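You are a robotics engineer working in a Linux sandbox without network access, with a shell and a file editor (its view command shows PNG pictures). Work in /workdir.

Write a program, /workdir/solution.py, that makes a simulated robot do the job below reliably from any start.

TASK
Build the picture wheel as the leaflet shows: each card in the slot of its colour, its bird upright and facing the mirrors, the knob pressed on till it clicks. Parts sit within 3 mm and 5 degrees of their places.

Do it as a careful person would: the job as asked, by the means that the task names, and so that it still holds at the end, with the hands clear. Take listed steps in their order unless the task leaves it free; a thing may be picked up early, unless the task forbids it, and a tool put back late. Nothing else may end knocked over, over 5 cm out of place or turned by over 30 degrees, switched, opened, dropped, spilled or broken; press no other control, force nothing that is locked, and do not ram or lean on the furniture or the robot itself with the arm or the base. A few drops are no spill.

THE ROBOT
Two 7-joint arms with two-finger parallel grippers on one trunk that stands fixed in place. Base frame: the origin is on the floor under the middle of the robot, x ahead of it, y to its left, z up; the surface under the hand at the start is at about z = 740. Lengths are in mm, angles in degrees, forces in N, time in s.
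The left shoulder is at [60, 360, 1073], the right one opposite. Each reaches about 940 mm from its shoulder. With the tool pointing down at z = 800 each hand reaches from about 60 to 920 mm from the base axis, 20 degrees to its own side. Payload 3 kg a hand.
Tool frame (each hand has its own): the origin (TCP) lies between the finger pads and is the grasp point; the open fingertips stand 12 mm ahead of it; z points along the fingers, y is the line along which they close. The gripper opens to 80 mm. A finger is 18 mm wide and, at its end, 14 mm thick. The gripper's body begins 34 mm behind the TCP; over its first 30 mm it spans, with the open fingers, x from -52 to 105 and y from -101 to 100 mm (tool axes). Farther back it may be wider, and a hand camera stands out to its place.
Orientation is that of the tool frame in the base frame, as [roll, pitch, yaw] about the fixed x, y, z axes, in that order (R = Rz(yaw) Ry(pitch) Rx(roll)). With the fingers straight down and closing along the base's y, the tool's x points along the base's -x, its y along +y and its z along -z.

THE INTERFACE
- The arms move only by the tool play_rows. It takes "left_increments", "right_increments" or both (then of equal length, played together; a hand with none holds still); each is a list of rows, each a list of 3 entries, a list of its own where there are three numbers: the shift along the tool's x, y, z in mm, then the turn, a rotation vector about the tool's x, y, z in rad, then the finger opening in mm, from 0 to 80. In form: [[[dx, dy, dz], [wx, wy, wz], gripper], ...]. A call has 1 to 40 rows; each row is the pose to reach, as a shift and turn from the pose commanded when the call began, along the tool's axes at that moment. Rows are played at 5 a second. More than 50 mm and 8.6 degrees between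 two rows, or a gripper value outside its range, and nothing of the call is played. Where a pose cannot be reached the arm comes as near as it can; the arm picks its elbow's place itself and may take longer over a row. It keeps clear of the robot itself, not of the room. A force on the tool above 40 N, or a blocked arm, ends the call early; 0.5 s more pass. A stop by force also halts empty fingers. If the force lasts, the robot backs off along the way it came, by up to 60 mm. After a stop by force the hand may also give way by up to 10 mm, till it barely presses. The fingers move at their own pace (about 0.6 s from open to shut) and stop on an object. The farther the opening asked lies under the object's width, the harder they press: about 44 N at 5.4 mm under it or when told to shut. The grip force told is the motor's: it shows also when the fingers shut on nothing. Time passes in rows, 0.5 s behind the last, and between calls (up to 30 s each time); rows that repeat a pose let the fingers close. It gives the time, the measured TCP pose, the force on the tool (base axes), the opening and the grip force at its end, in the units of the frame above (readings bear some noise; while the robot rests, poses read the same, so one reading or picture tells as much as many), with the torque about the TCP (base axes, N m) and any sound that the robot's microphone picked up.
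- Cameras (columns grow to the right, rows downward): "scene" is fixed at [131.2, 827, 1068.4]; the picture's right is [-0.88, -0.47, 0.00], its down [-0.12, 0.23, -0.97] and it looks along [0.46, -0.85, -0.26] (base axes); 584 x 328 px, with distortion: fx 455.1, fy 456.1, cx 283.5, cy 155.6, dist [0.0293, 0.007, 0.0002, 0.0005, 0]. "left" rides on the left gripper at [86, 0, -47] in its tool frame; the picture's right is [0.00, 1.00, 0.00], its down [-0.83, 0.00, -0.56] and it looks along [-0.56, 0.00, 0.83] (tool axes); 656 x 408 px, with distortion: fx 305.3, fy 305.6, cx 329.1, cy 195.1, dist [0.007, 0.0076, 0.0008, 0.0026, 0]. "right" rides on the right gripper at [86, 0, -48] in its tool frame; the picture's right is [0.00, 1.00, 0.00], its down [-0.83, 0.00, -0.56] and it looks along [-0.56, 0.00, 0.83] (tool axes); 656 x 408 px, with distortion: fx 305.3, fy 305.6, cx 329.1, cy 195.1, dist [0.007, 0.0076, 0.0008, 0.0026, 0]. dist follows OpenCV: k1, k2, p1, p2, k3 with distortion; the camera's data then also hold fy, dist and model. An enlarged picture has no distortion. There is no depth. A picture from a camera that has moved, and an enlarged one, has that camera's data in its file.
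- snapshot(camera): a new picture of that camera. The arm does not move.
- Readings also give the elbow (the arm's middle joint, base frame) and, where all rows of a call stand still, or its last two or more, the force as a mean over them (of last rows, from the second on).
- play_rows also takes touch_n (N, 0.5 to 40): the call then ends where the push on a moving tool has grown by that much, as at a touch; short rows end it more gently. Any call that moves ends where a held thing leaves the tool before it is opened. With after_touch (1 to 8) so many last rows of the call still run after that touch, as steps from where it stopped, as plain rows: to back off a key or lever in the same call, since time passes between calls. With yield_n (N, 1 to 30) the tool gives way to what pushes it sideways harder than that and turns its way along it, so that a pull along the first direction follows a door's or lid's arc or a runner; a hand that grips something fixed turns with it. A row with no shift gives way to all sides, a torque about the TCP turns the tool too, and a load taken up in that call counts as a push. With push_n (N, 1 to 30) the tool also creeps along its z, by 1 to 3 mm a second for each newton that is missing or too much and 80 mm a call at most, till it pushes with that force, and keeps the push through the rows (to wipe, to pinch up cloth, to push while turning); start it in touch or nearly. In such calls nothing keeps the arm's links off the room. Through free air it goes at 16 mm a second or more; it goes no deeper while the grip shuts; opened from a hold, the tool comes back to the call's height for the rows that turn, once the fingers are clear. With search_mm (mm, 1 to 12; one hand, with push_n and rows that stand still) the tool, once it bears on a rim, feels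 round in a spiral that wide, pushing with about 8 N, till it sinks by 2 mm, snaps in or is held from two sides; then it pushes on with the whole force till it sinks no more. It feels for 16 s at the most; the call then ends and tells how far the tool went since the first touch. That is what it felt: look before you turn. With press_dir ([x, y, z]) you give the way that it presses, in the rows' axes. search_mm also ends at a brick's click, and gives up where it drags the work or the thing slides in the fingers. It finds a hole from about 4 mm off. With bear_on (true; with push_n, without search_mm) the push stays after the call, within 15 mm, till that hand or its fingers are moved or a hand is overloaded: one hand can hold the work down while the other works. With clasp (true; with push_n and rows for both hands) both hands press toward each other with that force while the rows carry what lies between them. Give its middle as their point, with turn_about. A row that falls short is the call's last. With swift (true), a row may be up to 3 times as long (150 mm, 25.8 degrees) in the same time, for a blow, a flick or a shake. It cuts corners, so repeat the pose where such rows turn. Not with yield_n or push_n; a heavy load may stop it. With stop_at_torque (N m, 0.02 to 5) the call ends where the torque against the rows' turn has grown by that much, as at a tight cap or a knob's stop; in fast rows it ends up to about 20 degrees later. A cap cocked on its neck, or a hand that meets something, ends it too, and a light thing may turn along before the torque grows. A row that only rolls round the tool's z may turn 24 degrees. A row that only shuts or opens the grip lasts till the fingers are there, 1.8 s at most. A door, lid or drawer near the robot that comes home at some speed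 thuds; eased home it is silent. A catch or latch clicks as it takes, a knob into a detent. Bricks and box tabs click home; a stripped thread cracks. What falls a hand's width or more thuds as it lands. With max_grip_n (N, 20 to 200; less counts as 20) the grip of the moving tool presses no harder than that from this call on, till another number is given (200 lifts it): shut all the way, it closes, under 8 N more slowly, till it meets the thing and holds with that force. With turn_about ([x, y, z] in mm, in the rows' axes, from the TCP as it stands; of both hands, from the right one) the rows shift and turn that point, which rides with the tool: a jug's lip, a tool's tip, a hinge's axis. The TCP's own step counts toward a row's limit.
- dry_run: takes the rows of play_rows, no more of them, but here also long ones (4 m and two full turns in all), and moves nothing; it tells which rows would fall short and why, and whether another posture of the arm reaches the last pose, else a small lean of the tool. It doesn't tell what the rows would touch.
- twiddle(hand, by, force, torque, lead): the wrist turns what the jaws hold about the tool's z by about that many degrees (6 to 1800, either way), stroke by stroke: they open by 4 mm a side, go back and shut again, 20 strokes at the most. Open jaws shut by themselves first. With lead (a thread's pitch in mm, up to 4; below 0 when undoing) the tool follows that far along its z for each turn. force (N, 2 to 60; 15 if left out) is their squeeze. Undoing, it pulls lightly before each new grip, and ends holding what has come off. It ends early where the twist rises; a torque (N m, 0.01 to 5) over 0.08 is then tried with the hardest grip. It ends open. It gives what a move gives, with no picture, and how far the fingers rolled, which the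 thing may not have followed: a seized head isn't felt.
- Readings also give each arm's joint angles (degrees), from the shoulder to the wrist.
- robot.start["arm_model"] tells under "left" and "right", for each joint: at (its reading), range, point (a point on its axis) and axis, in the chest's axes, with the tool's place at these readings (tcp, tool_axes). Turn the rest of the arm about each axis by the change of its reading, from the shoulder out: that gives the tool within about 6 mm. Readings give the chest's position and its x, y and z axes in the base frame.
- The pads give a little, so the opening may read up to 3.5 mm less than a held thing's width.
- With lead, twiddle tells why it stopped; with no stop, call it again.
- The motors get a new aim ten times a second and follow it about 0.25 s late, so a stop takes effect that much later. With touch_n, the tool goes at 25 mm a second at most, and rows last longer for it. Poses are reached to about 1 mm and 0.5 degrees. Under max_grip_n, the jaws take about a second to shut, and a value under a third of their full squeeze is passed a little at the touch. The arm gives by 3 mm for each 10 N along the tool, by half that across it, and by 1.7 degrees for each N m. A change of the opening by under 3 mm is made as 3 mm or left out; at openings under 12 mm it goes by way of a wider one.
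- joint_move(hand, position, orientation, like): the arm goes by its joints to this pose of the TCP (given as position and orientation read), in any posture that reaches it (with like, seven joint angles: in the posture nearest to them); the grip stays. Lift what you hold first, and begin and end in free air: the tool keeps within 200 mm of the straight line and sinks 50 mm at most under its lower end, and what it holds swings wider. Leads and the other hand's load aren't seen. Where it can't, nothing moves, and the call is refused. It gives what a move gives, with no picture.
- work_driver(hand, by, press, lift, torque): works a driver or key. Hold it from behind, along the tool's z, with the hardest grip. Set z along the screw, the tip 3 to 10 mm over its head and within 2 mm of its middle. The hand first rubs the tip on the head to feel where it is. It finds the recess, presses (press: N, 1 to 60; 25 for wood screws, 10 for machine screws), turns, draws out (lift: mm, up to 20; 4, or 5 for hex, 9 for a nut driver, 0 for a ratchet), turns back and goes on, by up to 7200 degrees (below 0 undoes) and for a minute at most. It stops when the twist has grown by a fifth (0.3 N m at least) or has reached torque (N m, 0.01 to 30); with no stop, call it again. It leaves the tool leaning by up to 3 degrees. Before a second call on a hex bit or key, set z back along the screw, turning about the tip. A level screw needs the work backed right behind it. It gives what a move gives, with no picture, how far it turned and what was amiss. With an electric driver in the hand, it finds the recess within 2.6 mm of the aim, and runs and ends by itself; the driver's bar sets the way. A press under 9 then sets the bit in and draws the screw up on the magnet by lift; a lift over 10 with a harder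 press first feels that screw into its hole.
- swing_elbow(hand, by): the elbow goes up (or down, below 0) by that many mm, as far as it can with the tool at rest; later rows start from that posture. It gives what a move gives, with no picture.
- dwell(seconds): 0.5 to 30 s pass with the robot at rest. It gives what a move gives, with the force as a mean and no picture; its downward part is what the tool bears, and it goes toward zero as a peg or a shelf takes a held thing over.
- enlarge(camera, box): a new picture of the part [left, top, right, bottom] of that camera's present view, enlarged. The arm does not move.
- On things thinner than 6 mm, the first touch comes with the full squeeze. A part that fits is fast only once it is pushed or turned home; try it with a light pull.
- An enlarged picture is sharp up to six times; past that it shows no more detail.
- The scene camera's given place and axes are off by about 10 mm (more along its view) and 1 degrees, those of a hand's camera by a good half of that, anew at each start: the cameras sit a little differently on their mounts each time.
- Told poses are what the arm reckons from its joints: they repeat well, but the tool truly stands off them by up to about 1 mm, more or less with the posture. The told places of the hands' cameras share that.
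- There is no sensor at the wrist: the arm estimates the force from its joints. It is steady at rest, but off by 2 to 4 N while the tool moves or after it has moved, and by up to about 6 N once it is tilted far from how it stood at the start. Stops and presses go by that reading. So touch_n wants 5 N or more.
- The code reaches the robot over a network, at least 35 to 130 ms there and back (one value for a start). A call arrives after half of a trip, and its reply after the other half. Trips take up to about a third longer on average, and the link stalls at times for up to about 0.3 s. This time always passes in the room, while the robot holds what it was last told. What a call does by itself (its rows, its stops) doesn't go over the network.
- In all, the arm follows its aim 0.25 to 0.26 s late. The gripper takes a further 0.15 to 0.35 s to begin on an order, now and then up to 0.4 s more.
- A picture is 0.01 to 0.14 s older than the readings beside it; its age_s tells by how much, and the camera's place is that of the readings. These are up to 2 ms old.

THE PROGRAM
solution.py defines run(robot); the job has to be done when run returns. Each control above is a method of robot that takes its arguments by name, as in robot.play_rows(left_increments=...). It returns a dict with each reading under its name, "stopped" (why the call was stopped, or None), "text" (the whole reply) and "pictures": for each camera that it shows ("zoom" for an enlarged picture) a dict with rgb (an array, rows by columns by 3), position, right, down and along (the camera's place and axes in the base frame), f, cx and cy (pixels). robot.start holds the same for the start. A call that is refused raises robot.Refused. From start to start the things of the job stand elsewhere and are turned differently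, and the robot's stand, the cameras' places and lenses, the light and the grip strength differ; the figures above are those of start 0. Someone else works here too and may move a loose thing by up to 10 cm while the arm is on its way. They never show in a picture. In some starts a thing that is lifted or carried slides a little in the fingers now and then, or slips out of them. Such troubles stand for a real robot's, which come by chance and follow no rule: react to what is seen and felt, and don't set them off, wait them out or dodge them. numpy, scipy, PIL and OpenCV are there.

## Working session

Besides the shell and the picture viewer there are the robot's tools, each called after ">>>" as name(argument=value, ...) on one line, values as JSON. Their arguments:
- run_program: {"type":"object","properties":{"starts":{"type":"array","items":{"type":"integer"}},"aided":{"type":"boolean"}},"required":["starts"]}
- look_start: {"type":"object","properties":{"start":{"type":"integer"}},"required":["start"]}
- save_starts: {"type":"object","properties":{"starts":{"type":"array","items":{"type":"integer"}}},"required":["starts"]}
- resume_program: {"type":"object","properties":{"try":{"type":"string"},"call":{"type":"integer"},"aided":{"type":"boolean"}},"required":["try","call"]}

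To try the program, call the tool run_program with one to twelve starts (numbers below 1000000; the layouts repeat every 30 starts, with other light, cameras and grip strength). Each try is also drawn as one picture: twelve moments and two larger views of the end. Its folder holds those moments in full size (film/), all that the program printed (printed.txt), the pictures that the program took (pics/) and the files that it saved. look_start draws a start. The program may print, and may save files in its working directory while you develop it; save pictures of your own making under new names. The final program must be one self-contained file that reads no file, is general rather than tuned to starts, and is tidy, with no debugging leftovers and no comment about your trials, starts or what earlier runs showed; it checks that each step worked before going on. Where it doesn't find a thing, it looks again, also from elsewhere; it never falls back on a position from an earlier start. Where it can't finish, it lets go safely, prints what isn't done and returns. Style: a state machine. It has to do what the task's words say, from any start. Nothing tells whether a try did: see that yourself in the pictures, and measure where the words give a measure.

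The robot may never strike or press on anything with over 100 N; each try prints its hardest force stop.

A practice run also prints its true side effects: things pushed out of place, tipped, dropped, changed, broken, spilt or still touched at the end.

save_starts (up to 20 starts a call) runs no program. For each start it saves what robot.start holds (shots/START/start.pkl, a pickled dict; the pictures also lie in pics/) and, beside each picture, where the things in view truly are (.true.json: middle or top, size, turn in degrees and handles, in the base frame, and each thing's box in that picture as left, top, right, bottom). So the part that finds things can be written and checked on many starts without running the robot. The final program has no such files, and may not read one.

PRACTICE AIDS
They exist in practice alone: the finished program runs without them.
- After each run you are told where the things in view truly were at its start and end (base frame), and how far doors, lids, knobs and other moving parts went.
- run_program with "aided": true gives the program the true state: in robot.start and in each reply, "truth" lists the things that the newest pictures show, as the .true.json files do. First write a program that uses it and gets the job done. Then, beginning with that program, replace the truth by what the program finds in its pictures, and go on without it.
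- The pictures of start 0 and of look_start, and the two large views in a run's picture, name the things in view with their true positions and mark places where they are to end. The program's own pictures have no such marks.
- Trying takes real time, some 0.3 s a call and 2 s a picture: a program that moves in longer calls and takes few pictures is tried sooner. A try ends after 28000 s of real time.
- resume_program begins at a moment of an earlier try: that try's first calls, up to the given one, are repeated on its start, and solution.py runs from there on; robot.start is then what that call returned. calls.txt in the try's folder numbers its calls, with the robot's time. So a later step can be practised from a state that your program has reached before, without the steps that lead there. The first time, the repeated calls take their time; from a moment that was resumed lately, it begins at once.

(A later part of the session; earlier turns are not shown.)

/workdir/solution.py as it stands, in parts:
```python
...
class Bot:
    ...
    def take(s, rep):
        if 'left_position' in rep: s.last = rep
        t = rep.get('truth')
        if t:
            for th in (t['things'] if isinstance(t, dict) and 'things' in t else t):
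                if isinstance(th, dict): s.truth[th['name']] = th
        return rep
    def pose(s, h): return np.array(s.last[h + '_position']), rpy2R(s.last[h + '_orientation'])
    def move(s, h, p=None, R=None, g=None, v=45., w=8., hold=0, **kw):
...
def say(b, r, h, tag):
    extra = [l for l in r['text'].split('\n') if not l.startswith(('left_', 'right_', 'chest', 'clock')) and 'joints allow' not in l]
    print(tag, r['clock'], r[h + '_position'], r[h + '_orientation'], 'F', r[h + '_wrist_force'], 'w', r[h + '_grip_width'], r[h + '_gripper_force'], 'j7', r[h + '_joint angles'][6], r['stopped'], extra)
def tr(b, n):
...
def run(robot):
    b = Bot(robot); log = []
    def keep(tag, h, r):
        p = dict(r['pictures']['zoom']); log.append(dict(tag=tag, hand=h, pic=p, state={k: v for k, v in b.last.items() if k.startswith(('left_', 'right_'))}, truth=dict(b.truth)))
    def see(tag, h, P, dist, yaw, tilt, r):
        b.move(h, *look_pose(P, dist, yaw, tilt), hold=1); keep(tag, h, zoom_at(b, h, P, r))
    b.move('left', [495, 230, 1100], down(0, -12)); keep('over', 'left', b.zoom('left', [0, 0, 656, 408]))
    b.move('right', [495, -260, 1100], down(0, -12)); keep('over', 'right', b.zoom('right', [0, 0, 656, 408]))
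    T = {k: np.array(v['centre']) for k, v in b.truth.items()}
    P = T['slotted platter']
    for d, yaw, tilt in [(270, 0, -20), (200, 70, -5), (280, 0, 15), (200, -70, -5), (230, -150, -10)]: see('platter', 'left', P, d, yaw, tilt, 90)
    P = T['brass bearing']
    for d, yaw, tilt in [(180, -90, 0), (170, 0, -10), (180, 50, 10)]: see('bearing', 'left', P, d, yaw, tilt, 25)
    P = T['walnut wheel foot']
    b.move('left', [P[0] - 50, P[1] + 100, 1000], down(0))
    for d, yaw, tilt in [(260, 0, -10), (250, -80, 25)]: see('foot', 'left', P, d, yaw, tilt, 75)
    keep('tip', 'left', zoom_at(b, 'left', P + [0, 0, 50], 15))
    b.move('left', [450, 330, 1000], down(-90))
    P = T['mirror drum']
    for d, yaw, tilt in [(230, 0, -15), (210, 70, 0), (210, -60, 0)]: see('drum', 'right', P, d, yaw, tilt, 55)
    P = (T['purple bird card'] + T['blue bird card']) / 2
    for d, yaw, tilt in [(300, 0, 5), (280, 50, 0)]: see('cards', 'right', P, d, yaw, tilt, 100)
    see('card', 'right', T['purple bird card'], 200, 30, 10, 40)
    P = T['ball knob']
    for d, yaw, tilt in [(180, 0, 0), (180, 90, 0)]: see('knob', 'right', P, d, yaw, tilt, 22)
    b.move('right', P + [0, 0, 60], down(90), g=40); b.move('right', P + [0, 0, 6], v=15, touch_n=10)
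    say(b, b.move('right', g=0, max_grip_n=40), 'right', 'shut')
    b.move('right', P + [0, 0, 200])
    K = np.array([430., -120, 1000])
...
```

```bash
cd /workdir
mkdir -p src; cat > src/a_head.py <<'E'
"""Builds the picture wheel: bearing, platter, mirror drum, eight bird cards and the knob.

Every part is found by its colour and then measured by fitting its outline to enlarged pictures of
the hand cameras, which calibrate themselves on the foot. The left hand threads on bearing and
platter, the right hand the rest, and whichever hand is free watches from the side. A state machine
takes the leaflet's steps in order and checks each in new pictures before it goes on.
Lengths are in mm and angles in degrees; a pose is a 4 x 4 matrix in the base frame.
"""
import cv2
import numpy as np
from scipy.spatial import ConvexHull
from scipy.spatial.transform import Rotation

# ---------------------------------------------------------------- geometry

X, Y, Z = np.eye(3)


def unit(v):
    return np.asarray(v, float) / max(np.linalg.norm(v), 1e-9)


def turn(axis, degrees):
    return Rotation.from_rotvec(unit(axis) * np.radians(degrees)).as_matrix()


def pose(place=(0, 0, 0), axes=np.eye(3)):
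    matrix = np.eye(4)
    matrix[:3, :3], matrix[:3, 3] = axes, place
    return matrix


def inverse(matrix):
    return np.linalg.inv(matrix)


def carry(matrix, points):
    return np.asarray(points, float) @ matrix[:3, :3].T + matrix[:3, 3]


def shifted(matrix, by):
    return pose(matrix[:3, 3] + by, matrix[:3, :3])


def gap(a, b):
    """Distance between the origins of two poses."""
    return float(np.linalg.norm(a[:3, 3] - b[:3, 3]))


def twist(a, b):
    """Angle between the axes of two poses."""
    return float(np.degrees(Rotation.from_matrix(a[:3, :3].T @ b[:3, :3]).magnitude()))


def angle(a, b):
    return float(np.degrees(np.arccos(np.clip(unit(a) @ unit(b), -1, 1))))


def bearing_of(v):
    return float(np.degrees(np.arctan2(v[1], v[0])))


def toward(degrees):
    return turn(Z, degrees) @ X


def wrap(degrees, period=360.0):
    return (degrees + period / 2) % period - period / 2


def align(a, b):
    """The smallest rotation that takes direction a to direction b."""
    axis = np.cross(a, b)
    if np.linalg.norm(axis) < 1e-9:
        axis = np.cross(a, X if abs(unit(a)[0]) < 0.9 else Y)
    return turn(axis, angle(a, b))


def tool_axes(yaw, pitch=0.0):
    """Fingers down with the camera facing yaw; a positive pitch swings the fingers that way."""
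    return turn(Z, yaw) @ turn(Y, -pitch) @ np.diag([-1.0, 1.0, -1.0])


def yaw_of(matrix):
    return bearing_of(matrix[:3, 1]) - 90

E
cat > src/b_models.py <<'E'

# ---------------------------------------------------------------- what the parts look like

COLOURS = ("red", "orange", "yellow", "green", "teal", "blue", "purple", "pink")
HUES = dict(zip(COLOURS, ((1, 11), (23, 10), (47, 11), (115, 28), (181, 22), (223, 20), (276, 20), (330, 18))))


def logs(rgb):
    return np.log(np.asarray(rgb, np.float32) + 8)


def hue_and_strength(rgb):
    rgb = np.asarray(rgb, np.float32)
    red, green, blue = rgb[..., 0], rgb[..., 1], rgb[..., 2]
    hue = cv2.cvtColor(rgb.reshape(-1, 1, 3), cv2.COLOR_RGB2HSV)[:, 0, 0].reshape(red.shape)
    high, low = np.maximum(np.maximum(red, green), blue), np.minimum(np.minimum(red, green), blue)
    return hue, (high - low) / (high + 12)


def cue(name, rgb):
    """A measure that is about 1 higher on the named kind of surface than round it."""
    if name in HUES:
        hue, strength = hue_and_strength(rgb)
        middle, width = HUES[name]
        weak = {"pink": 0.12, "orange": 0.55, "yellow": 0.55, "red": 0.45}.get(name, 0.3)
        return np.clip((strength - weak) / 0.18, 0, 1) * np.clip(1.6 - np.abs(wrap(hue - middle)) / width, 0, 1)
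    if name in ("vivid", "pale"):
        return hue_and_strength(rgb)[1] * (4.0 if name == "vivid" else -6.0)
    log = logs(rgb)
    red, green, blue = log[..., 0], log[..., 1], log[..., 2]
    if name == "dark":
        return -(red + green + blue) * 0.8
    if name == "brass":
        return (green - blue) * 2.5
    return (red - green) * (3.5 if name == "wood" else 2.0)


class Shape:
    """A convex solid, or a one-sided flat patch, and the cue that marks its outline."""

    def __init__(self, points, mark=None, facing=None):
        self.points, self.mark, self.facing = np.asarray(points, float), mark, facing
        self.planes = None if facing is not None else np.unique(ConvexHull(self.points).equations.round(5), axis=0)


def ring(radius, z, sides=48):
    steps = (np.arange(sides) + 0.5) * 2 * np.pi / sides
    return np.column_stack([radius * np.cos(steps), radius * np.sin(steps), np.full(sides, z)])


def lathe(*profile, sides=48):
    return np.vstack([ring(radius, z, sides) for radius, z in profile])


def octagon(*profile):
    return lathe(*[(half / np.cos(np.pi / 8), z) for half, z in profile], sides=8)


def box(xs, ys, zs):
    return np.array([(x, y, z) for x in xs for y in ys for z in zs], float)


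def sphere(radius, count=300):
    z = 1 - (2 * np.arange(count) + 1) / count
    around = np.arange(count) * np.pi * (3 - np.sqrt(5))
    return radius * np.column_stack([np.sqrt(1 - z * z) * np.cos(around), np.sqrt(1 - z * z) * np.sin(around), z])

E
cat > src/d_fit.py <<'E'

# ---------------------------------------------------------------- fitting outlines to pictures

class Mount:
    """Where a camera sits on its hand, and how that hand's readings lie in the common frame."""

    def __init__(self, picture, tcp):
        self.place = camera_axes(picture).T @ (np.asarray(picture["position"]) - tcp)
        self.axes = np.eye(3)
        self.offset = np.zeros(3)


def camera_axes(picture):
    left, _, right = np.linalg.svd(np.column_stack([picture[k] for k in ("right", "down", "along")]))
    return left @ right


class View:
    """An undistorted picture with its camera; hidden lists the bodies known to stand in the way."""

    def __init__(self, picture, tcp, mount, hidden=()):
        self.rgb = cv2.GaussianBlur(np.asarray(picture["rgb"], np.float32), (0, 0), 0.6)
        self.f, self.middle = picture["f"], np.array([picture["cx"], picture["cy"]])
        self.told, self.tcp, self.mount, self.hidden = camera_axes(picture), np.asarray(tcp, float), mount, list(hidden)
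        self.size = np.array(self.rgb.shape[1::-1])
        self.error = np.zeros(6)

    @property
    def place(self):
        return self.tcp + self.mount.offset + self.told @ self.mount.place + self.error[:3]

    @property
    def axes(self):
        return Rotation.from_rotvec(self.error[3:]).as_matrix() @ self.told @ self.mount.axes

    def project(self, points):
        local = (np.asarray(points, float) - self.place) @ self.axes
        return self.middle + self.f * local[..., :2] / np.maximum(local[..., 2:], 1.0)

    def rays(self, pixels):
        flat = (np.asarray(pixels, float) - self.middle) / self.f
        return np.concatenate([flat, np.ones_like(flat[..., :1])], -1) @ self.axes.T

    def on_level(self, pixels, z):
        rays = self.rays(pixels)
        return self.place + rays * (z - self.place[2]) / np.minimum(rays[..., 2:], -1e-3)

    def scale(self, point):
        """Pixels to the millimetre at a point."""
        return self.f / max((point - self.place) @ self.axes[:, 2], 20.0)

    def shows(self, pixels, margin=3):
        return np.all((pixels >= margin) & (pixels <= self.size - 1 - margin), axis=-1)

    def colours(self, pixels):
        grid = np.asarray(pixels, np.float32)
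        rows = grid.reshape(grid.shape[0], -1, 2)
        found = cv2.remap(self.rgb, rows, None, cv2.INTER_LINEAR, borderMode=cv2.BORDER_REPLICATE)
        return found.reshape(grid.shape[:-1] + (3,))


class Body:
    """Shapes at a pose. slack says how far that may be off: mm along and degrees about its axes."""

    def __init__(self, shapes, at, slack=(0,) * 6):
        self.shapes, self.pose, self.slack = shapes, np.array(at, float), np.array(slack, float)
        self.quality, self.support = 0.0, 0

    @property
    def place(self):
        return self.pose[:3, 3]


def unhidden(eye, points, bodies, but=None):
    """Which points an eye sees past the solids of these bodies."""
    seen = np.ones(len(points), bool)
    reach = 1 - 0.8 / np.linalg.norm(points - eye, axis=1)
    for body in bodies:
        back = inverse(body.pose)
        start = carry(back, eye)
        rays = carry(back, points) - start
        for shape in body.shapes:
            if shape is but or shape.planes is None:
                continue
            rate = rays @ shape.planes[:, :3].T
            cut = -(shape.planes[:, :3] @ start + shape.planes[:, 3]) / np.where(np.abs(rate) < 1e-9, 1e-9, rate)
            enter = np.where(rate < -1e-9, cut, 0.0).max(axis=1)
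            leave = np.where(rate >= -1e-9, cut, np.inf).min(axis=1)
            seen &= ~((enter < leave) & (enter < reach))
    return seen


def outline(view, body, others):
    """Samples of a body's visible outline: for each shape its points, pixels and outward normals."""
    eye, found = view.place, []
    for shape in body.shapes:
        if shape.mark is None:
            continue
        points = carry(body.pose, shape.points)
        if ((points - eye) @ view.axes[:, 2]).min() < 15:
            continue
        if shape.facing is not None and angle(body.pose[:3, :3] @ shape.facing, eye - points[0]) > 80:
            continue
        pixels = view.project(points)
        first = cv2.convexHull(pixels.astype(np.float32), returnPoints=False)[:, 0]
        second = np.roll(first, -1)
        sides = pixels[second] - pixels[first]
        lengths = np.linalg.norm(sides, axis=1) + 1e-9
        count = int(np.clip(lengths.sum() / 5, 20, 120))
        cuts = np.maximum(np.round(lengths / lengths.sum() * count), lengths > 2.5).astype(int)
        if cuts.sum() < 16:
            cuts = np.maximum(cuts, 1)
        side = np.repeat(np.arange(len(first)), cuts)
        share = np.concatenate([(np.arange(n) + 0.5) / n for n in cuts if n])[:, None]
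        samples = points[first[side]] * (1 - share) + points[second[side]] * share
        normals = sides[side][:, ::-1] * (1, -1) / lengths[side, None]
        spots = view.project(samples)
        normals *= np.sign(np.sum(normals * (spots - pixels.mean(axis=0)), axis=1))[:, None]
        keep = view.shows(spots)
        keep[keep] = unhidden(eye, samples[keep], [body] + others + view.hidden, but=shape)
        if keep.any():
            found.append((shape, samples[keep], spots[keep], normals[keep]))
    return found


def edge_profiles(view, mark, spots, normals, reach):
    """Along each normal, from -reach to reach: how well the colours on both sides fit, and the slope."""
    steps = np.arange(-reach - 3, reach + 4)
    grid = spots[:, None] + normals[:, None] * steps[None, :, None]
    aside = 1.3 * normals[:, None, ::-1] * (1, -1)
    colours = (view.colours(grid) + view.colours(grid + aside) + view.colours(grid - aside)) / 3
    if mark == "any":
        contrast = 4 * np.linalg.norm(logs(colours[:, :-4]) - logs(colours[:, 4:]), axis=2)
    else:
        level = cue(mark, colours)
        contrast = level[:, :-4] - level[:, 4:]
    slope = np.linalg.norm(colours[:, 1:-3] - colours[:, 3:-1], axis=2)
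    return np.clip(contrast, 0, 1) * view.shows(grid[:, 2:-2], 1), slope


def best_shift(view, samples, reach):
    """The shift in the picture, up to reach pixels, that lays an outline best on its edges."""
    levels = []
    for shape, _, spots, normals in samples:
        contrast, slope = edge_profiles(view, shape.mark, spots, normals, reach)
        levels.append(contrast * slope / (slope + 6))
    level = np.vstack(levels).astype(np.float32)
    normals = np.vstack([s[3] for s in samples])
    width = 2 * max(1, reach // 16) + 1
    level = cv2.blur(cv2.dilate(level, np.ones((1, width), np.uint8)), (width, 1))
    steps = np.linspace(-reach, reach, min(2 * reach + 1, 41))
    shifts = np.array([(u, v) for u in steps for v in steps if u * u + v * v <= reach * reach])
    index = np.round(normals @ shifts.T).astype(int) + reach + 1
    score = np.take_along_axis(level, index, axis=1).mean(axis=0)
    return shifts[np.argmax(score - 0.03 * np.sum(shifts ** 2, axis=1) / reach ** 2)]


def match_edges(view, samples, window, shift=(0, 0)):
    """For each sample the distance to the best edge within the window, and that edge's worth."""
    offsets, worths = [], []
    for shape, _, spots, normals in samples:
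        lead = normals @ np.asarray(shift, float)
        contrast, slope = edge_profiles(view, shape.mark, spots + normals * lead[:, None], normals, window)
        before, here, after = slope[:, :-2], slope[:, 1:-1], slope[:, 2:]
        worth = contrast[:, 1:-1] * here / (here + 6) * ((here >= before) & (here > after))
        steps = np.arange(-window, window + 1)
        best = np.argmax(worth * np.exp(-0.8 * (steps / window) ** 2), axis=1)
        rows = np.arange(len(best))
        bend = (2 * here - before - after)[rows, best]
        fine = np.clip(0.5 * (after - before)[rows, best] / np.maximum(bend, 1e-3), -0.5, 0.5)
        offsets.append(lead + steps[best] + fine)
        worths.append(worth[rows, best])
    return np.concatenate(offsets), np.concatenate(worths)


def fit(views, bodies, reach=5.0, loose=0.15, calibrate=None, rounds=6):
    """Moves the bodies, within their slack, till their outlines lie on the edges in all views.

    reach is how far to search at first (mm), loose how far each view's place may be off (one number,
    or one for each view). With calibrate, that mount is adjusted too. Each body gets its quality,
    the share of its outline that lies on an edge, and its support, the number of such samples.
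    """
    for view in views:
        view.error = np.zeros(6)
    degree = np.radians(1)
    spread = [body.slack * ((1,) * 3 + (degree,) * 3) for body in bodies]
    spread += [np.repeat((each, 0.04 * degree), 3) for each in np.broadcast_to(loose, len(views))]
    spread += [np.repeat((8.0, 1.2 * degree), 3) * (calibrate is not None)]
    spread = np.concatenate(spread) + 1e-7
    total = np.zeros(len(spread))
    for step in range(rounds + 1):
        jacobians, offsets, weights, bounds = [], [], [], []
        for b, body in enumerate(bodies):
            hits = counted = 0
            for v, view in enumerate(views):
                samples = outline(view, body, [other for other in bodies if other is not body])
                if not samples:
                    continue
                scale = view.scale(body.place)
                window = int(max(3, round(np.clip(0.5 * reach * scale, 4, 14) * 0.6 ** step)))
                shift = best_shift(view, samples, int(np.clip(reach * scale, 4, 90))) if step == 0 else (0, 0)
                offset, worth = match_edges(view, samples, window, shift)
                hits += np.sum((worth > 0.15) & (np.abs(offset) < max(1.3, 0.2 * scale)))
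                counted += len(offset)
                points, spots, normals = (np.vstack([s[k] for s in samples]) for k in (1, 2, 3))
                depth = (points - view.place) @ view.axes[:, 2]
                outward = np.sum(normals * (spots - view.middle), axis=1)
                pull = np.column_stack([view.f * normals, -outward]) @ view.axes.T / depth[:, None]
                swing = np.cross(points - view.place, pull)
                jacobian = np.zeros((len(points), len(spread)))
                jacobian[:, 6 * b:6 * b + 3] = pull @ body.pose[:3, :3]
                jacobian[:, 6 * b + 3:6 * b + 6] = np.cross(points - body.place, pull) @ body.pose[:3, :3]
                column = 6 * (len(bodies) + v)
                jacobian[:, column:column + 6] = -np.hstack([pull, swing])
                jacobian[:, -6:] = -np.hstack([pull @ view.told, swing @ view.axes])
                jacobians.append(jacobian)
                offsets.append(offset)
                weights.append(np.where(worth > 0.1, worth, 0) * min(1.0, 80 / len(offset)) * 2)
                bounds.append(np.full(len(offset), max(0.7, 0.25 * window, 0.08 * scale)))
            body.quality, body.support = hits / max(counted, 12), int(hits)
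        if step == rounds or not jacobians:
            return bodies[0]
        jacobian = np.vstack(jacobians) * spread
        offset, weight, bound = np.concatenate(offsets), np.concatenate(weights), np.concatenate(bounds)
        robust = np.ones(len(offset)) if step == 0 else 1 / (1 + (offset / (3 * bound)) ** 2)
        for _ in range(5):
            weighted = jacobian.T * (weight * robust)
            change = np.linalg.solve(weighted @ jacobian + np.eye(len(spread)), weighted @ offset - total)
            robust = 1 / (1 + ((offset - jacobian @ change) / (2 * bound)) ** 2) ** 2
        total += change
        change = (change * spread).reshape(-1, 6)
        for body, move in zip(bodies, change):
            body.pose = body.pose @ pose(move[:3], Rotation.from_rotvec(move[3:]).as_matrix())
        for view, move in zip(views, change[len(bodies):]):
            view.error += move
        if calibrate is not None:
            calibrate.place = calibrate.place + change[-1, :3]
            calibrate.axes = calibrate.axes @ Rotation.from_rotvec(change[-1, 3:]).as_matrix()

E
cat > dev/dims.py <<'E'
import pickle,sys,time
for f in ['a_head','b_models','d_fit']: exec(open(f'src/{f}.py').read())
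from scipy.optimize import least_squares
np.set_printoptions(precision=2,suppress=True,linewidth=200)
def fingers(w):
    return [Shape(p*(1,s,1)) for s in (1,-1) for p in (box((-10,10),(w/2-.3,w/2+15),(-9,13)),np.vstack([box((-11,11),(w/2+5,w/2+17),(-8,)),box((-13,13),(w/2+5,w/2+32),(-34,))]))]
def platter(d):
    S=[Shape(lathe((d['R'],0),(d['R'],d['h1']),(d['R']-1,6)),'dark'),Shape(octagon((15,6),(15,28)))]
    for k in range(8):
        S.append(Shape(box((d['r']-d['w'],d['r']+d['w']),(-d['l'],d['l']),(6,d['h']))@turn(Z,-45*k).T,'vivid'))
    return S
def foot(d):
    return [Shape(lathe((d['R0'],0),(d['R'],d['z0']),(d['R'],d['z1']),(d['R2'],d['z2'])),'wood'),Shape(lathe((17,14),(17,30))),Shape(lathe((d['rs'],30),(d['rs'],d['zs']),sides=24),'any'),Shape(lathe((d['rt'],d['zs']),(d['rt'],d['zc']),(d['rc'],119),sides=24),'any')]
def bearing(d):
    R,c=d['R'],d['c']
    return [Shape(lathe((R-c,-5),(R,c-5),(R,5-c),(R-c,5)),'brass'),Shape(ring(d['rh'],5,32),'any',Z)]
def drum(d):
    return [Shape(octagon((32.5,0),(32.5,d['z']-1))),Shape(octagon((d['a'],d['z'])),'dark',Z),Shape(lathe((d['R'],d['z']),(d['R'],61.5),(d['R']-.5,62)),'brass'),Shape(ring(d['rh'],62,32),'any',Z)]
def card(d,col='purple'):
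    return [Shape(box((-1.5,1.5),(-20,20),(0,52)),col),Shape(box((1.5,),(-d['w'],d['w']),(d['z0'],d['z1'])),'pale',X)]
D={'platter':(platter,dict(R=85,h1=5,r=70.3,w=7.6,l=23.6,h=16),'slotted platter',14,90),
   'foot':(foot,dict(R0=59,R=60,z0=1,z1=8,R2=55,z2=12,rs=4,zs=109,rt=3.2,zc=118,rc=2.3),'walnut wheel foot',59.5,0),
   'bearing':(bearing,dict(R=14,c=.6,rh=5.4),'brass bearing',0,0),
   'drum':(drum,dict(a=33.5,z=52,R=12.5,rh=5.3),'mirror drum',31,0),
   'card':(card,dict(w=17,z0=10,z1=49),'purple bird card',26,-90)}
def draw(view,bodies):
    im=np.clip(view.rgb,0,255).astype(np.uint8).copy()
    for b in bodies:
        S=outline(view,b,[o for o in bodies if o is not b])
        if not S: continue
        off,w=match_edges(view,S,3)
        for p,o,ww in zip(np.vstack([s[2] for s in S]),off,w):
            cv2.circle(im,(int(p[0]*16),int(p[1]*16)),20,(0,255,0) if abs(o)<1.3 and ww>.15 else (255,0,255),-1,cv2.LINE_AA,4)
    return im
if __name__=='__main__':
  ims=[];data={k:[] for k in D}
  for s in (2,18,4):
    L=pickle.load(open(f'runs/008_start{s}/log.pkl','rb'));M={}
    for e in L:
        h=e['hand'];p=e['state'][h+'_position'];M.setdefault(h,Mount(e['pic'],p))
        e['view']=View(e['pic'],p,M[h],[Body(fingers(e['state'][h+'_grip_width']),pose(p,Rotation.from_euler('xyz',e['state'][h+'_orientation'],degrees=True).as_matrix()))])
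    for h,names in (('left',['platter','foot','bearing']),('right',['drum','card'])):
        B=[];VV=[]
        for n in names:
            mk,d,tn,dz,dy=D[n];t=L[1]['truth'][tn]
            V=[e['view'] for e in L if e['tag'] in {'foot':('foot','tip'),'card':('card','cards')}.get(n,(n,))]
            best=None
            for az in ([0] if t['tilt']==0 else range(0,360,60)):
                R=turn(toward(az),t['tilt'])@turn(Z,t['yaw']+dy)
                b=Body(mk(d),pose(np.array(t['centre'])-R@Z*dz,R),(10,10,10)+((10,10) if t['tilt'] or n=='card' else (.1,.1))+(3,))
                t0=time.time()
                if n=='platter': fit(V,[b],10,loose=.3,calibrate=M[h]); fit(V,[b],2,loose=.3,calibrate=M[h])
                else: fit(V,[b],10 if h=='right' else 4,loose=5 if h=='right' else .6);fit(V,[b],2,loose=5 if h=='right' else .6,rounds=1) if 0 else 0
                if best is None or b.quality>best[0].quality: best=(b,[v.error.copy() for v in V])
            b=best[0]
            for v,er in zip(V,best[1]): v.error=er
            print(s,n,'q %.2f'%b.quality,carry(b.pose,Z*dz)-t['centre'],'tilt %.1f'%angle(b.pose[:3,2],Z),t['tilt'],'t %.2f'%(time.time()-t0),'view err',np.abs([v.error[:3] for v in V]).max(0), M[h].place if n=='platter' else '')
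            data[n].append((b,V))
            if s==int(sys.argv[1]): ims+= [draw(v,[b]) for v in {'platter':V[2:3],'foot':V[1:],'card':V[2:]}.get(n,V[1:2])]
  cv2.imwrite('tmp/a.png',np.vstack([np.hstack([cv2.resize(i,(590,368),interpolation=cv2.INTER_AREA) for i in ims[k:k+3]]) for k in (0,3)])[...,::-1])
  for n,(mk,d,*_) in D.items():
    keys=list(d);x=np.array([d[k] for k in keys],float);x0=x.copy()
    poses=[[b.pose.copy() for v in V] for b,V in data[n]]
    for it in range(4):
        sh=mk(dict(zip(keys,x)));obs=[]
        for i,(b,V) in enumerate(data[n]):
            b.shapes=sh;b.slack=np.array((3,3,3,)+((2,2) if n in('bearing','drum','card') else (.1,.1))+(2,));fit(V,[b],1.5,loose=5 if n in('drum','card') else .5)
            for v in V:
                for S in outline(v,b,[]):
                    off,w=match_edges(v,[S],5);k=w>.2
                    obs.append((i,v,sh.index(S[0]),(S[2]+S[3]*off[:,None])[k]))
        allv=[v for b,V in data[n] for v in V]
        def res(y):
            sh=mk(dict(zip(keys,y[:len(keys)])));r=[];e=y[len(keys):].reshape(-1,3)
            for i,v,k,q in obs:
                px=v.project(carry(data[n][i][0].pose,sh[k].points)+e[allv.index(v)]);hh=px[cv2.convexHull(px.astype(np.float32),returnPoints=False)[:,0]]
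                sd=np.roll(hh,-1,0)-hh;nn=sd[:,::-1]*(1,-1)/(np.linalg.norm(sd,axis=1)[:,None]+1e-9);nn*=np.sign(np.sum(nn*(hh-px.mean(0)),1))[:,None]
                r.append((q@nn.T-np.sum(nn*hh,1)).max(1))
            return np.concatenate(r+[(y[:len(keys)]-x0)*.5,e.ravel()*(.3 if n in('drum','card') else 3)])
        o=least_squares(res,np.r_[x,np.zeros(3*len(allv))],loss='cauchy',f_scale=.7,diff_step=None,max_nfev=5,x_scale=1.0);x=o.x[:len(keys)]
    print(n,dict(zip(keys,x.round(2).tolist())),'med res',np.median(np.abs(o.fun)).round(2),[round(b.quality,2) for b,V in data[n]])
E
time python3 dev/dims.py 18
```

```text
2 platter q 0.55 [-0.42 -0.4   0.45] tilt 0.2 0 t 0.75 view err [0.06 0.19 0.36] [  4.22 -39.77 -94.77]
2 foot q 0.89 [-1.34  0.78  0.84] tilt 0.2 0 t 0.06 view err [0.29 0.73 0.23] 
2 bearing q 0.94 [-0.62 -0.49  0.88] tilt 0.1 0 t 0.05 view err [0.45 0.61 0.21] 
2 drum q 0.53 [ 4.15  3.44 -2.32] tilt 4.7 7 t 0.06 view err [4.21 5.84 2.99] 
2 card q 0.62 [ 7.31  5.88 -2.76] tilt 2.9 0 t 0.04 view err [4.19 3.71 1.14] 
18 platter q 0.54 [-0.6   0.19  1.64] tilt 0.2 0 t 1.01 view err [0.1  0.18 0.41] [  1.3  -39.76 -91.87]
18 foot q 0.89 [ 0.31 -0.64  1.59] tilt 0.1 0 t 0.06 view err [0.33 0.61 0.31] 
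18 bearing q 0.95 [0.47 0.21 2.06] tilt 36.4 36 t 0.05 view err [0.63 0.41 0.04] 
18 drum q 0.69 [-1.93  0.38  4.5 ] tilt 0.0 0 t 0.10 view err [0.77 4.07 1.12] 
18 card q 0.72 [-0.27  0.83  3.37] tilt 1.7 0 t 0.04 view err [2.51 2.46 4.18] 
4 platter q 0.51 [0.39 0.5  1.71] tilt 0.1 0 t 0.62 view err [0.1  0.07 0.33] [  7.55 -41.63 -93.03]
4 foot q 0.88 [0.2  0.28 1.79] tilt 0.1 0 t 0.05 view err [0.26 0.74 0.38] 
4 bearing q 0.94 [1.04 0.49 2.12] tilt 0.1 0 t 0.05 view err [0.62 0.48 0.19] 
4 drum q 0.52 [ 0.32 -0.83 -3.13] tilt 0.1 0 t 0.07 view err [2.32 0.89 2.07] 
4 card q 0.62 [ 5.8   0.87 -6.66] tilt 2.5 0 t 0.04 view err [1.58 2.8  1.39] 
platter {'R': 85.05, 'h1': 4.72, 'r': 70.0, 'w': 6.84, 'l': 23.47, 'h': 14.79} med res 0.24 [np.float64(0.9), np.float64(0.89), np.float64(0.9)]
foot {'R0': 59.0, 'R': 59.85, 'z0': -1.07, 'z1': 8.39, 'R2': 54.97, 'z2': 11.77, 'rs': 4.0, 'zs': 109.21, 'rt': 3.02, 'zc': 118.06, 'rc': 1.99} med res 0.13 [np.float64(0.94), np.float64(0.93), np.float64(0.94)]
bearing {'R': 13.97, 'c': 0.64, 'rh': 5.37} med res 0.2 [np.float64(0.92), np.float64(0.95), np.float64(0.94)]
drum {'a': 33.81, 'z': 49.93, 'R': 12.81, 'rh': 5.5} med res 0.36 [np.float64(0.32), np.float64(0.89), np.float64(0.47)]
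card {'w': 17.65, 'z0': 8.16, 'z1': 48.98} med res 0.24 [np.float64(0.58), np.float64(0.74), np.float64(0.58)]
real	0m38.863s
user	0m45.411s
sys	0m0.537s
```

View /workdir/tmp/a.png

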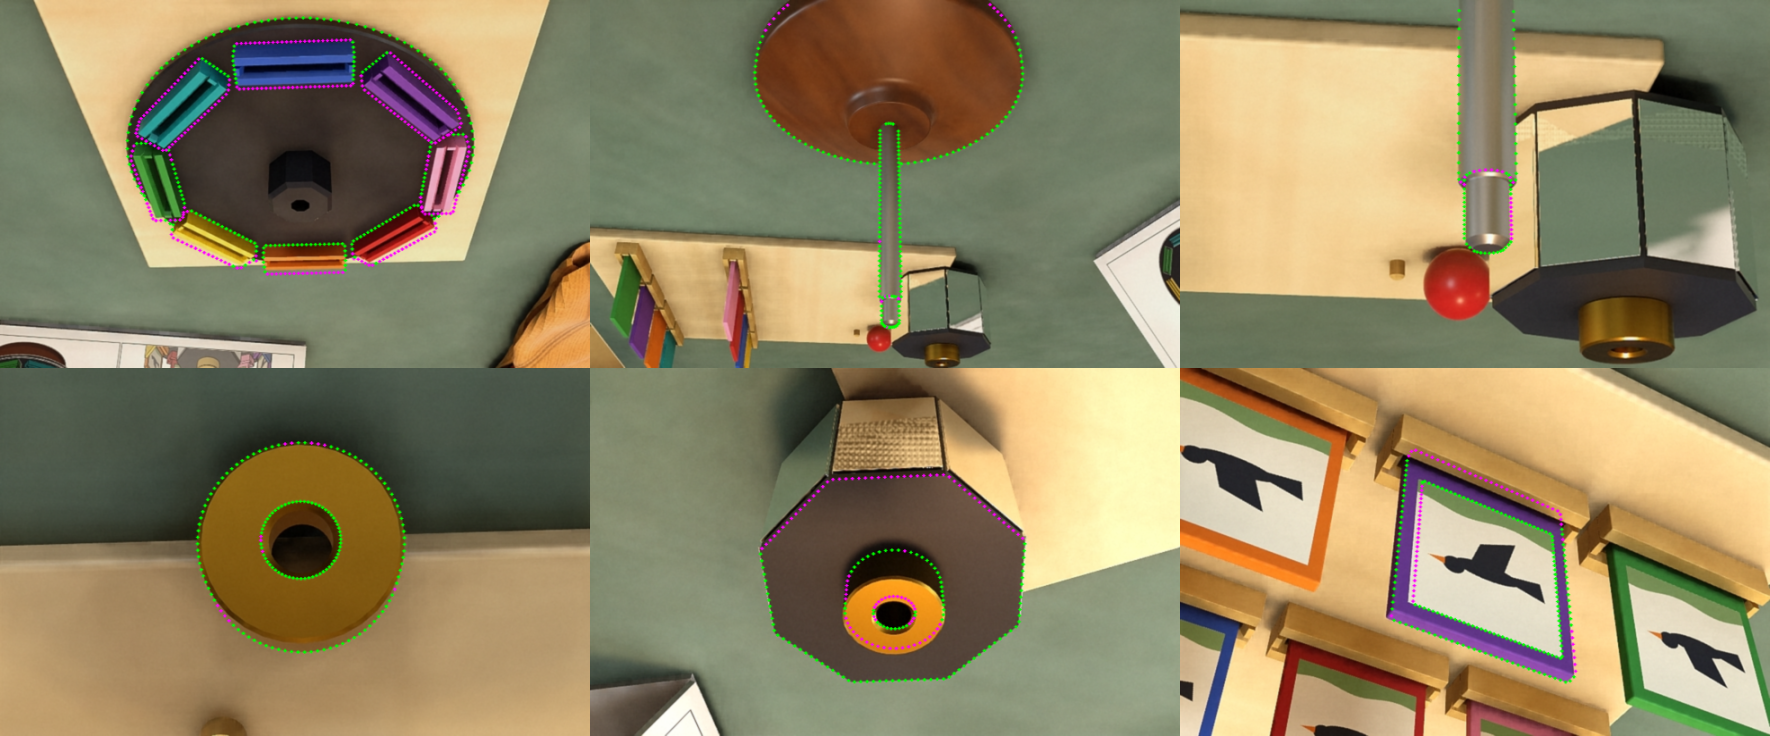

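```bash
cd /workdir; python3 - <<'E'
s=open('dev/dims.py').read()
s=s.replace("dict(R=85,h1=5,r=70.3,w=7.6,l=23.6,h=16)","dict(R=85,h1=5,r=70.0,w=6.85,l=23.45,h=14.8)")
s=s.replace("dict(R0=59,R=60,z0=1,z1=8,R2=55,z2=12,rs=4,zs=109,rt=3.2,zc=118,rc=2.3)","dict(R0=59.8,R=60,z0=1,z1=8,R2=55,z2=11.8,rs=4,zs=109,rt=3.0,zc=118,rc=2.0)")
s=s.replace("Shape(octagon((32.5,0),(32.5,d['z']-1))),Shape(octagon((d['a'],d['z'])),'dark',Z)","Shape(octagon((33,0),(33,47))),Shape(octagon((d['a'],d['z0']),(d['a'],d['z'])),'dark')")
s=s.replace("dict(a=33.5,z=52,R=12.5,rh=5.3)","dict(a=33.8,z0=48,z=50,R=13,rh=5.5)")
s=s.replace("'pale',X)]","'pale',X),Shape(box((-6.5,6.5),(-23.5,23.5),(0,d['hh']))),Shape(box((1.5,),(-d['w'],d['w']),(d['z0'],d['z1'])),None,X)]").replace("dict(w=17,z0=10,z1=49)","dict(w=17.6,z0=9,z1=49.3,hh=7)")
open('dev/dims.py','w').write(s)
E
python3 dev/dims.py 2 | cut -c1-170; python3 -c "
import cv2
cv2.imwrite('tmp/a.png',cv2.imread('tmp/a.png')[368:,590:])"
```

```text
2 platter q 0.91 [-0.46 -0.37 -0.82] tilt 0.1 0 t 1.13 view err [0.06 0.2  0.16] [  4.1  -43.35 -93.43]
2 foot q 0.90 [-1.1  -0.12 -0.71] tilt 0.0 0 t 0.07 view err [0.17 0.48 0.35] 
2 bearing q 0.93 [-1.03 -0.42 -0.92] tilt 0.1 0 t 0.06 view err [0.2  0.2  0.15] 
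2 drum q 0.68 [ 4.89  2.42 -1.92] tilt 6.5 7 t 0.08 view err [3.95 7.67 2.5 ] 
2 card q 0.81 [ 9.    6.63 -4.59] tilt 2.7 0 t 0.04 view err [4.95 4.07 2.17] 
18 platter q 0.89 [-0.69  0.26  0.5 ] tilt 0.0 0 t 1.06 view err [0.08 0.18 0.28] [  0.88 -42.93 -90.85]
18 foot q 0.90 [ 0.44 -0.84  0.68] tilt 0.0 0 t 0.06 view err [0.27 0.51 0.16] 
18 bearing q 0.95 [0.12 0.28 0.51] tilt 36.6 36 t 0.05 view err [0.12 0.28 0.13] 
18 drum q 0.79 [-1.27 -0.61  4.94] tilt 0.1 0 t 0.17 view err [1.65 4.14 2.23] 
18 card q 0.81 [0.57 1.41 2.53] tilt 3.0 0 t 0.11 view err [2.24 1.5  4.55] 
4 platter q 0.91 [0.39 0.54 0.4 ] tilt 0.1 0 t 0.66 view err [0.11 0.08 0.14] [  7.76 -45.24 -91.55]
4 foot q 0.92 [ 0.27 -0.28  0.32] tilt 0.2 0 t 0.05 view err [0.29 0.23 0.32] 
4 bearing q 0.93 [0.62 0.62 0.17] tilt 0.0 0 t 0.05 view err [0.14 0.06 0.22] 
4 drum q 0.68 [ 1.75 -0.82 -4.07] tilt 0.0 0 t 0.09 view err [1.81 2.85 1.71] 
4 card q 0.76 [ 8.07  2.15 -9.73] tilt 2.5 0 t 0.04 view err [2.64 3.55 2.22] 
platter {'R': 84.95, 'h1': 4.94, 'r': 70.04, 'w': 6.8, 'l': 23.46, 'h': 14.85} med res 0.13 [np.float64(0.91), np.float64(0.89), np.float64(0.91)]
foot {'R0': 59.8, 'R': 60.0, 'z0': 1.0, 'z1': 8.0, 'R2': 55.0, 'z2': 11.8, 'rs': 4.0, 'zs': 109.0, 'rt': 3.0, 'zc': 118.0, 'rc': 2.0} med res 0.22 [np.float64(0.91), np.f
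bearing {'R': 13.96, 'c': 0.57, 'rh': 5.38} med res 0.15 [np.float64(0.93), np.float64(0.95), np.float64(0.94)]
drum {'a': 33.23, 'z0': 44.93, 'z': 50.38, 'R': 12.65, 'rh': 5.42} med res 0.3 [np.float64(0.4), np.float64(0.76), np.float64(0.89)]
card {'w': 17.64, 'z0': 8.1, 'z1': 48.99, 'hh': 7.0} med res 0.22 [np.float64(0.71), np.float64(0.83), np.float64(0.68)]
```

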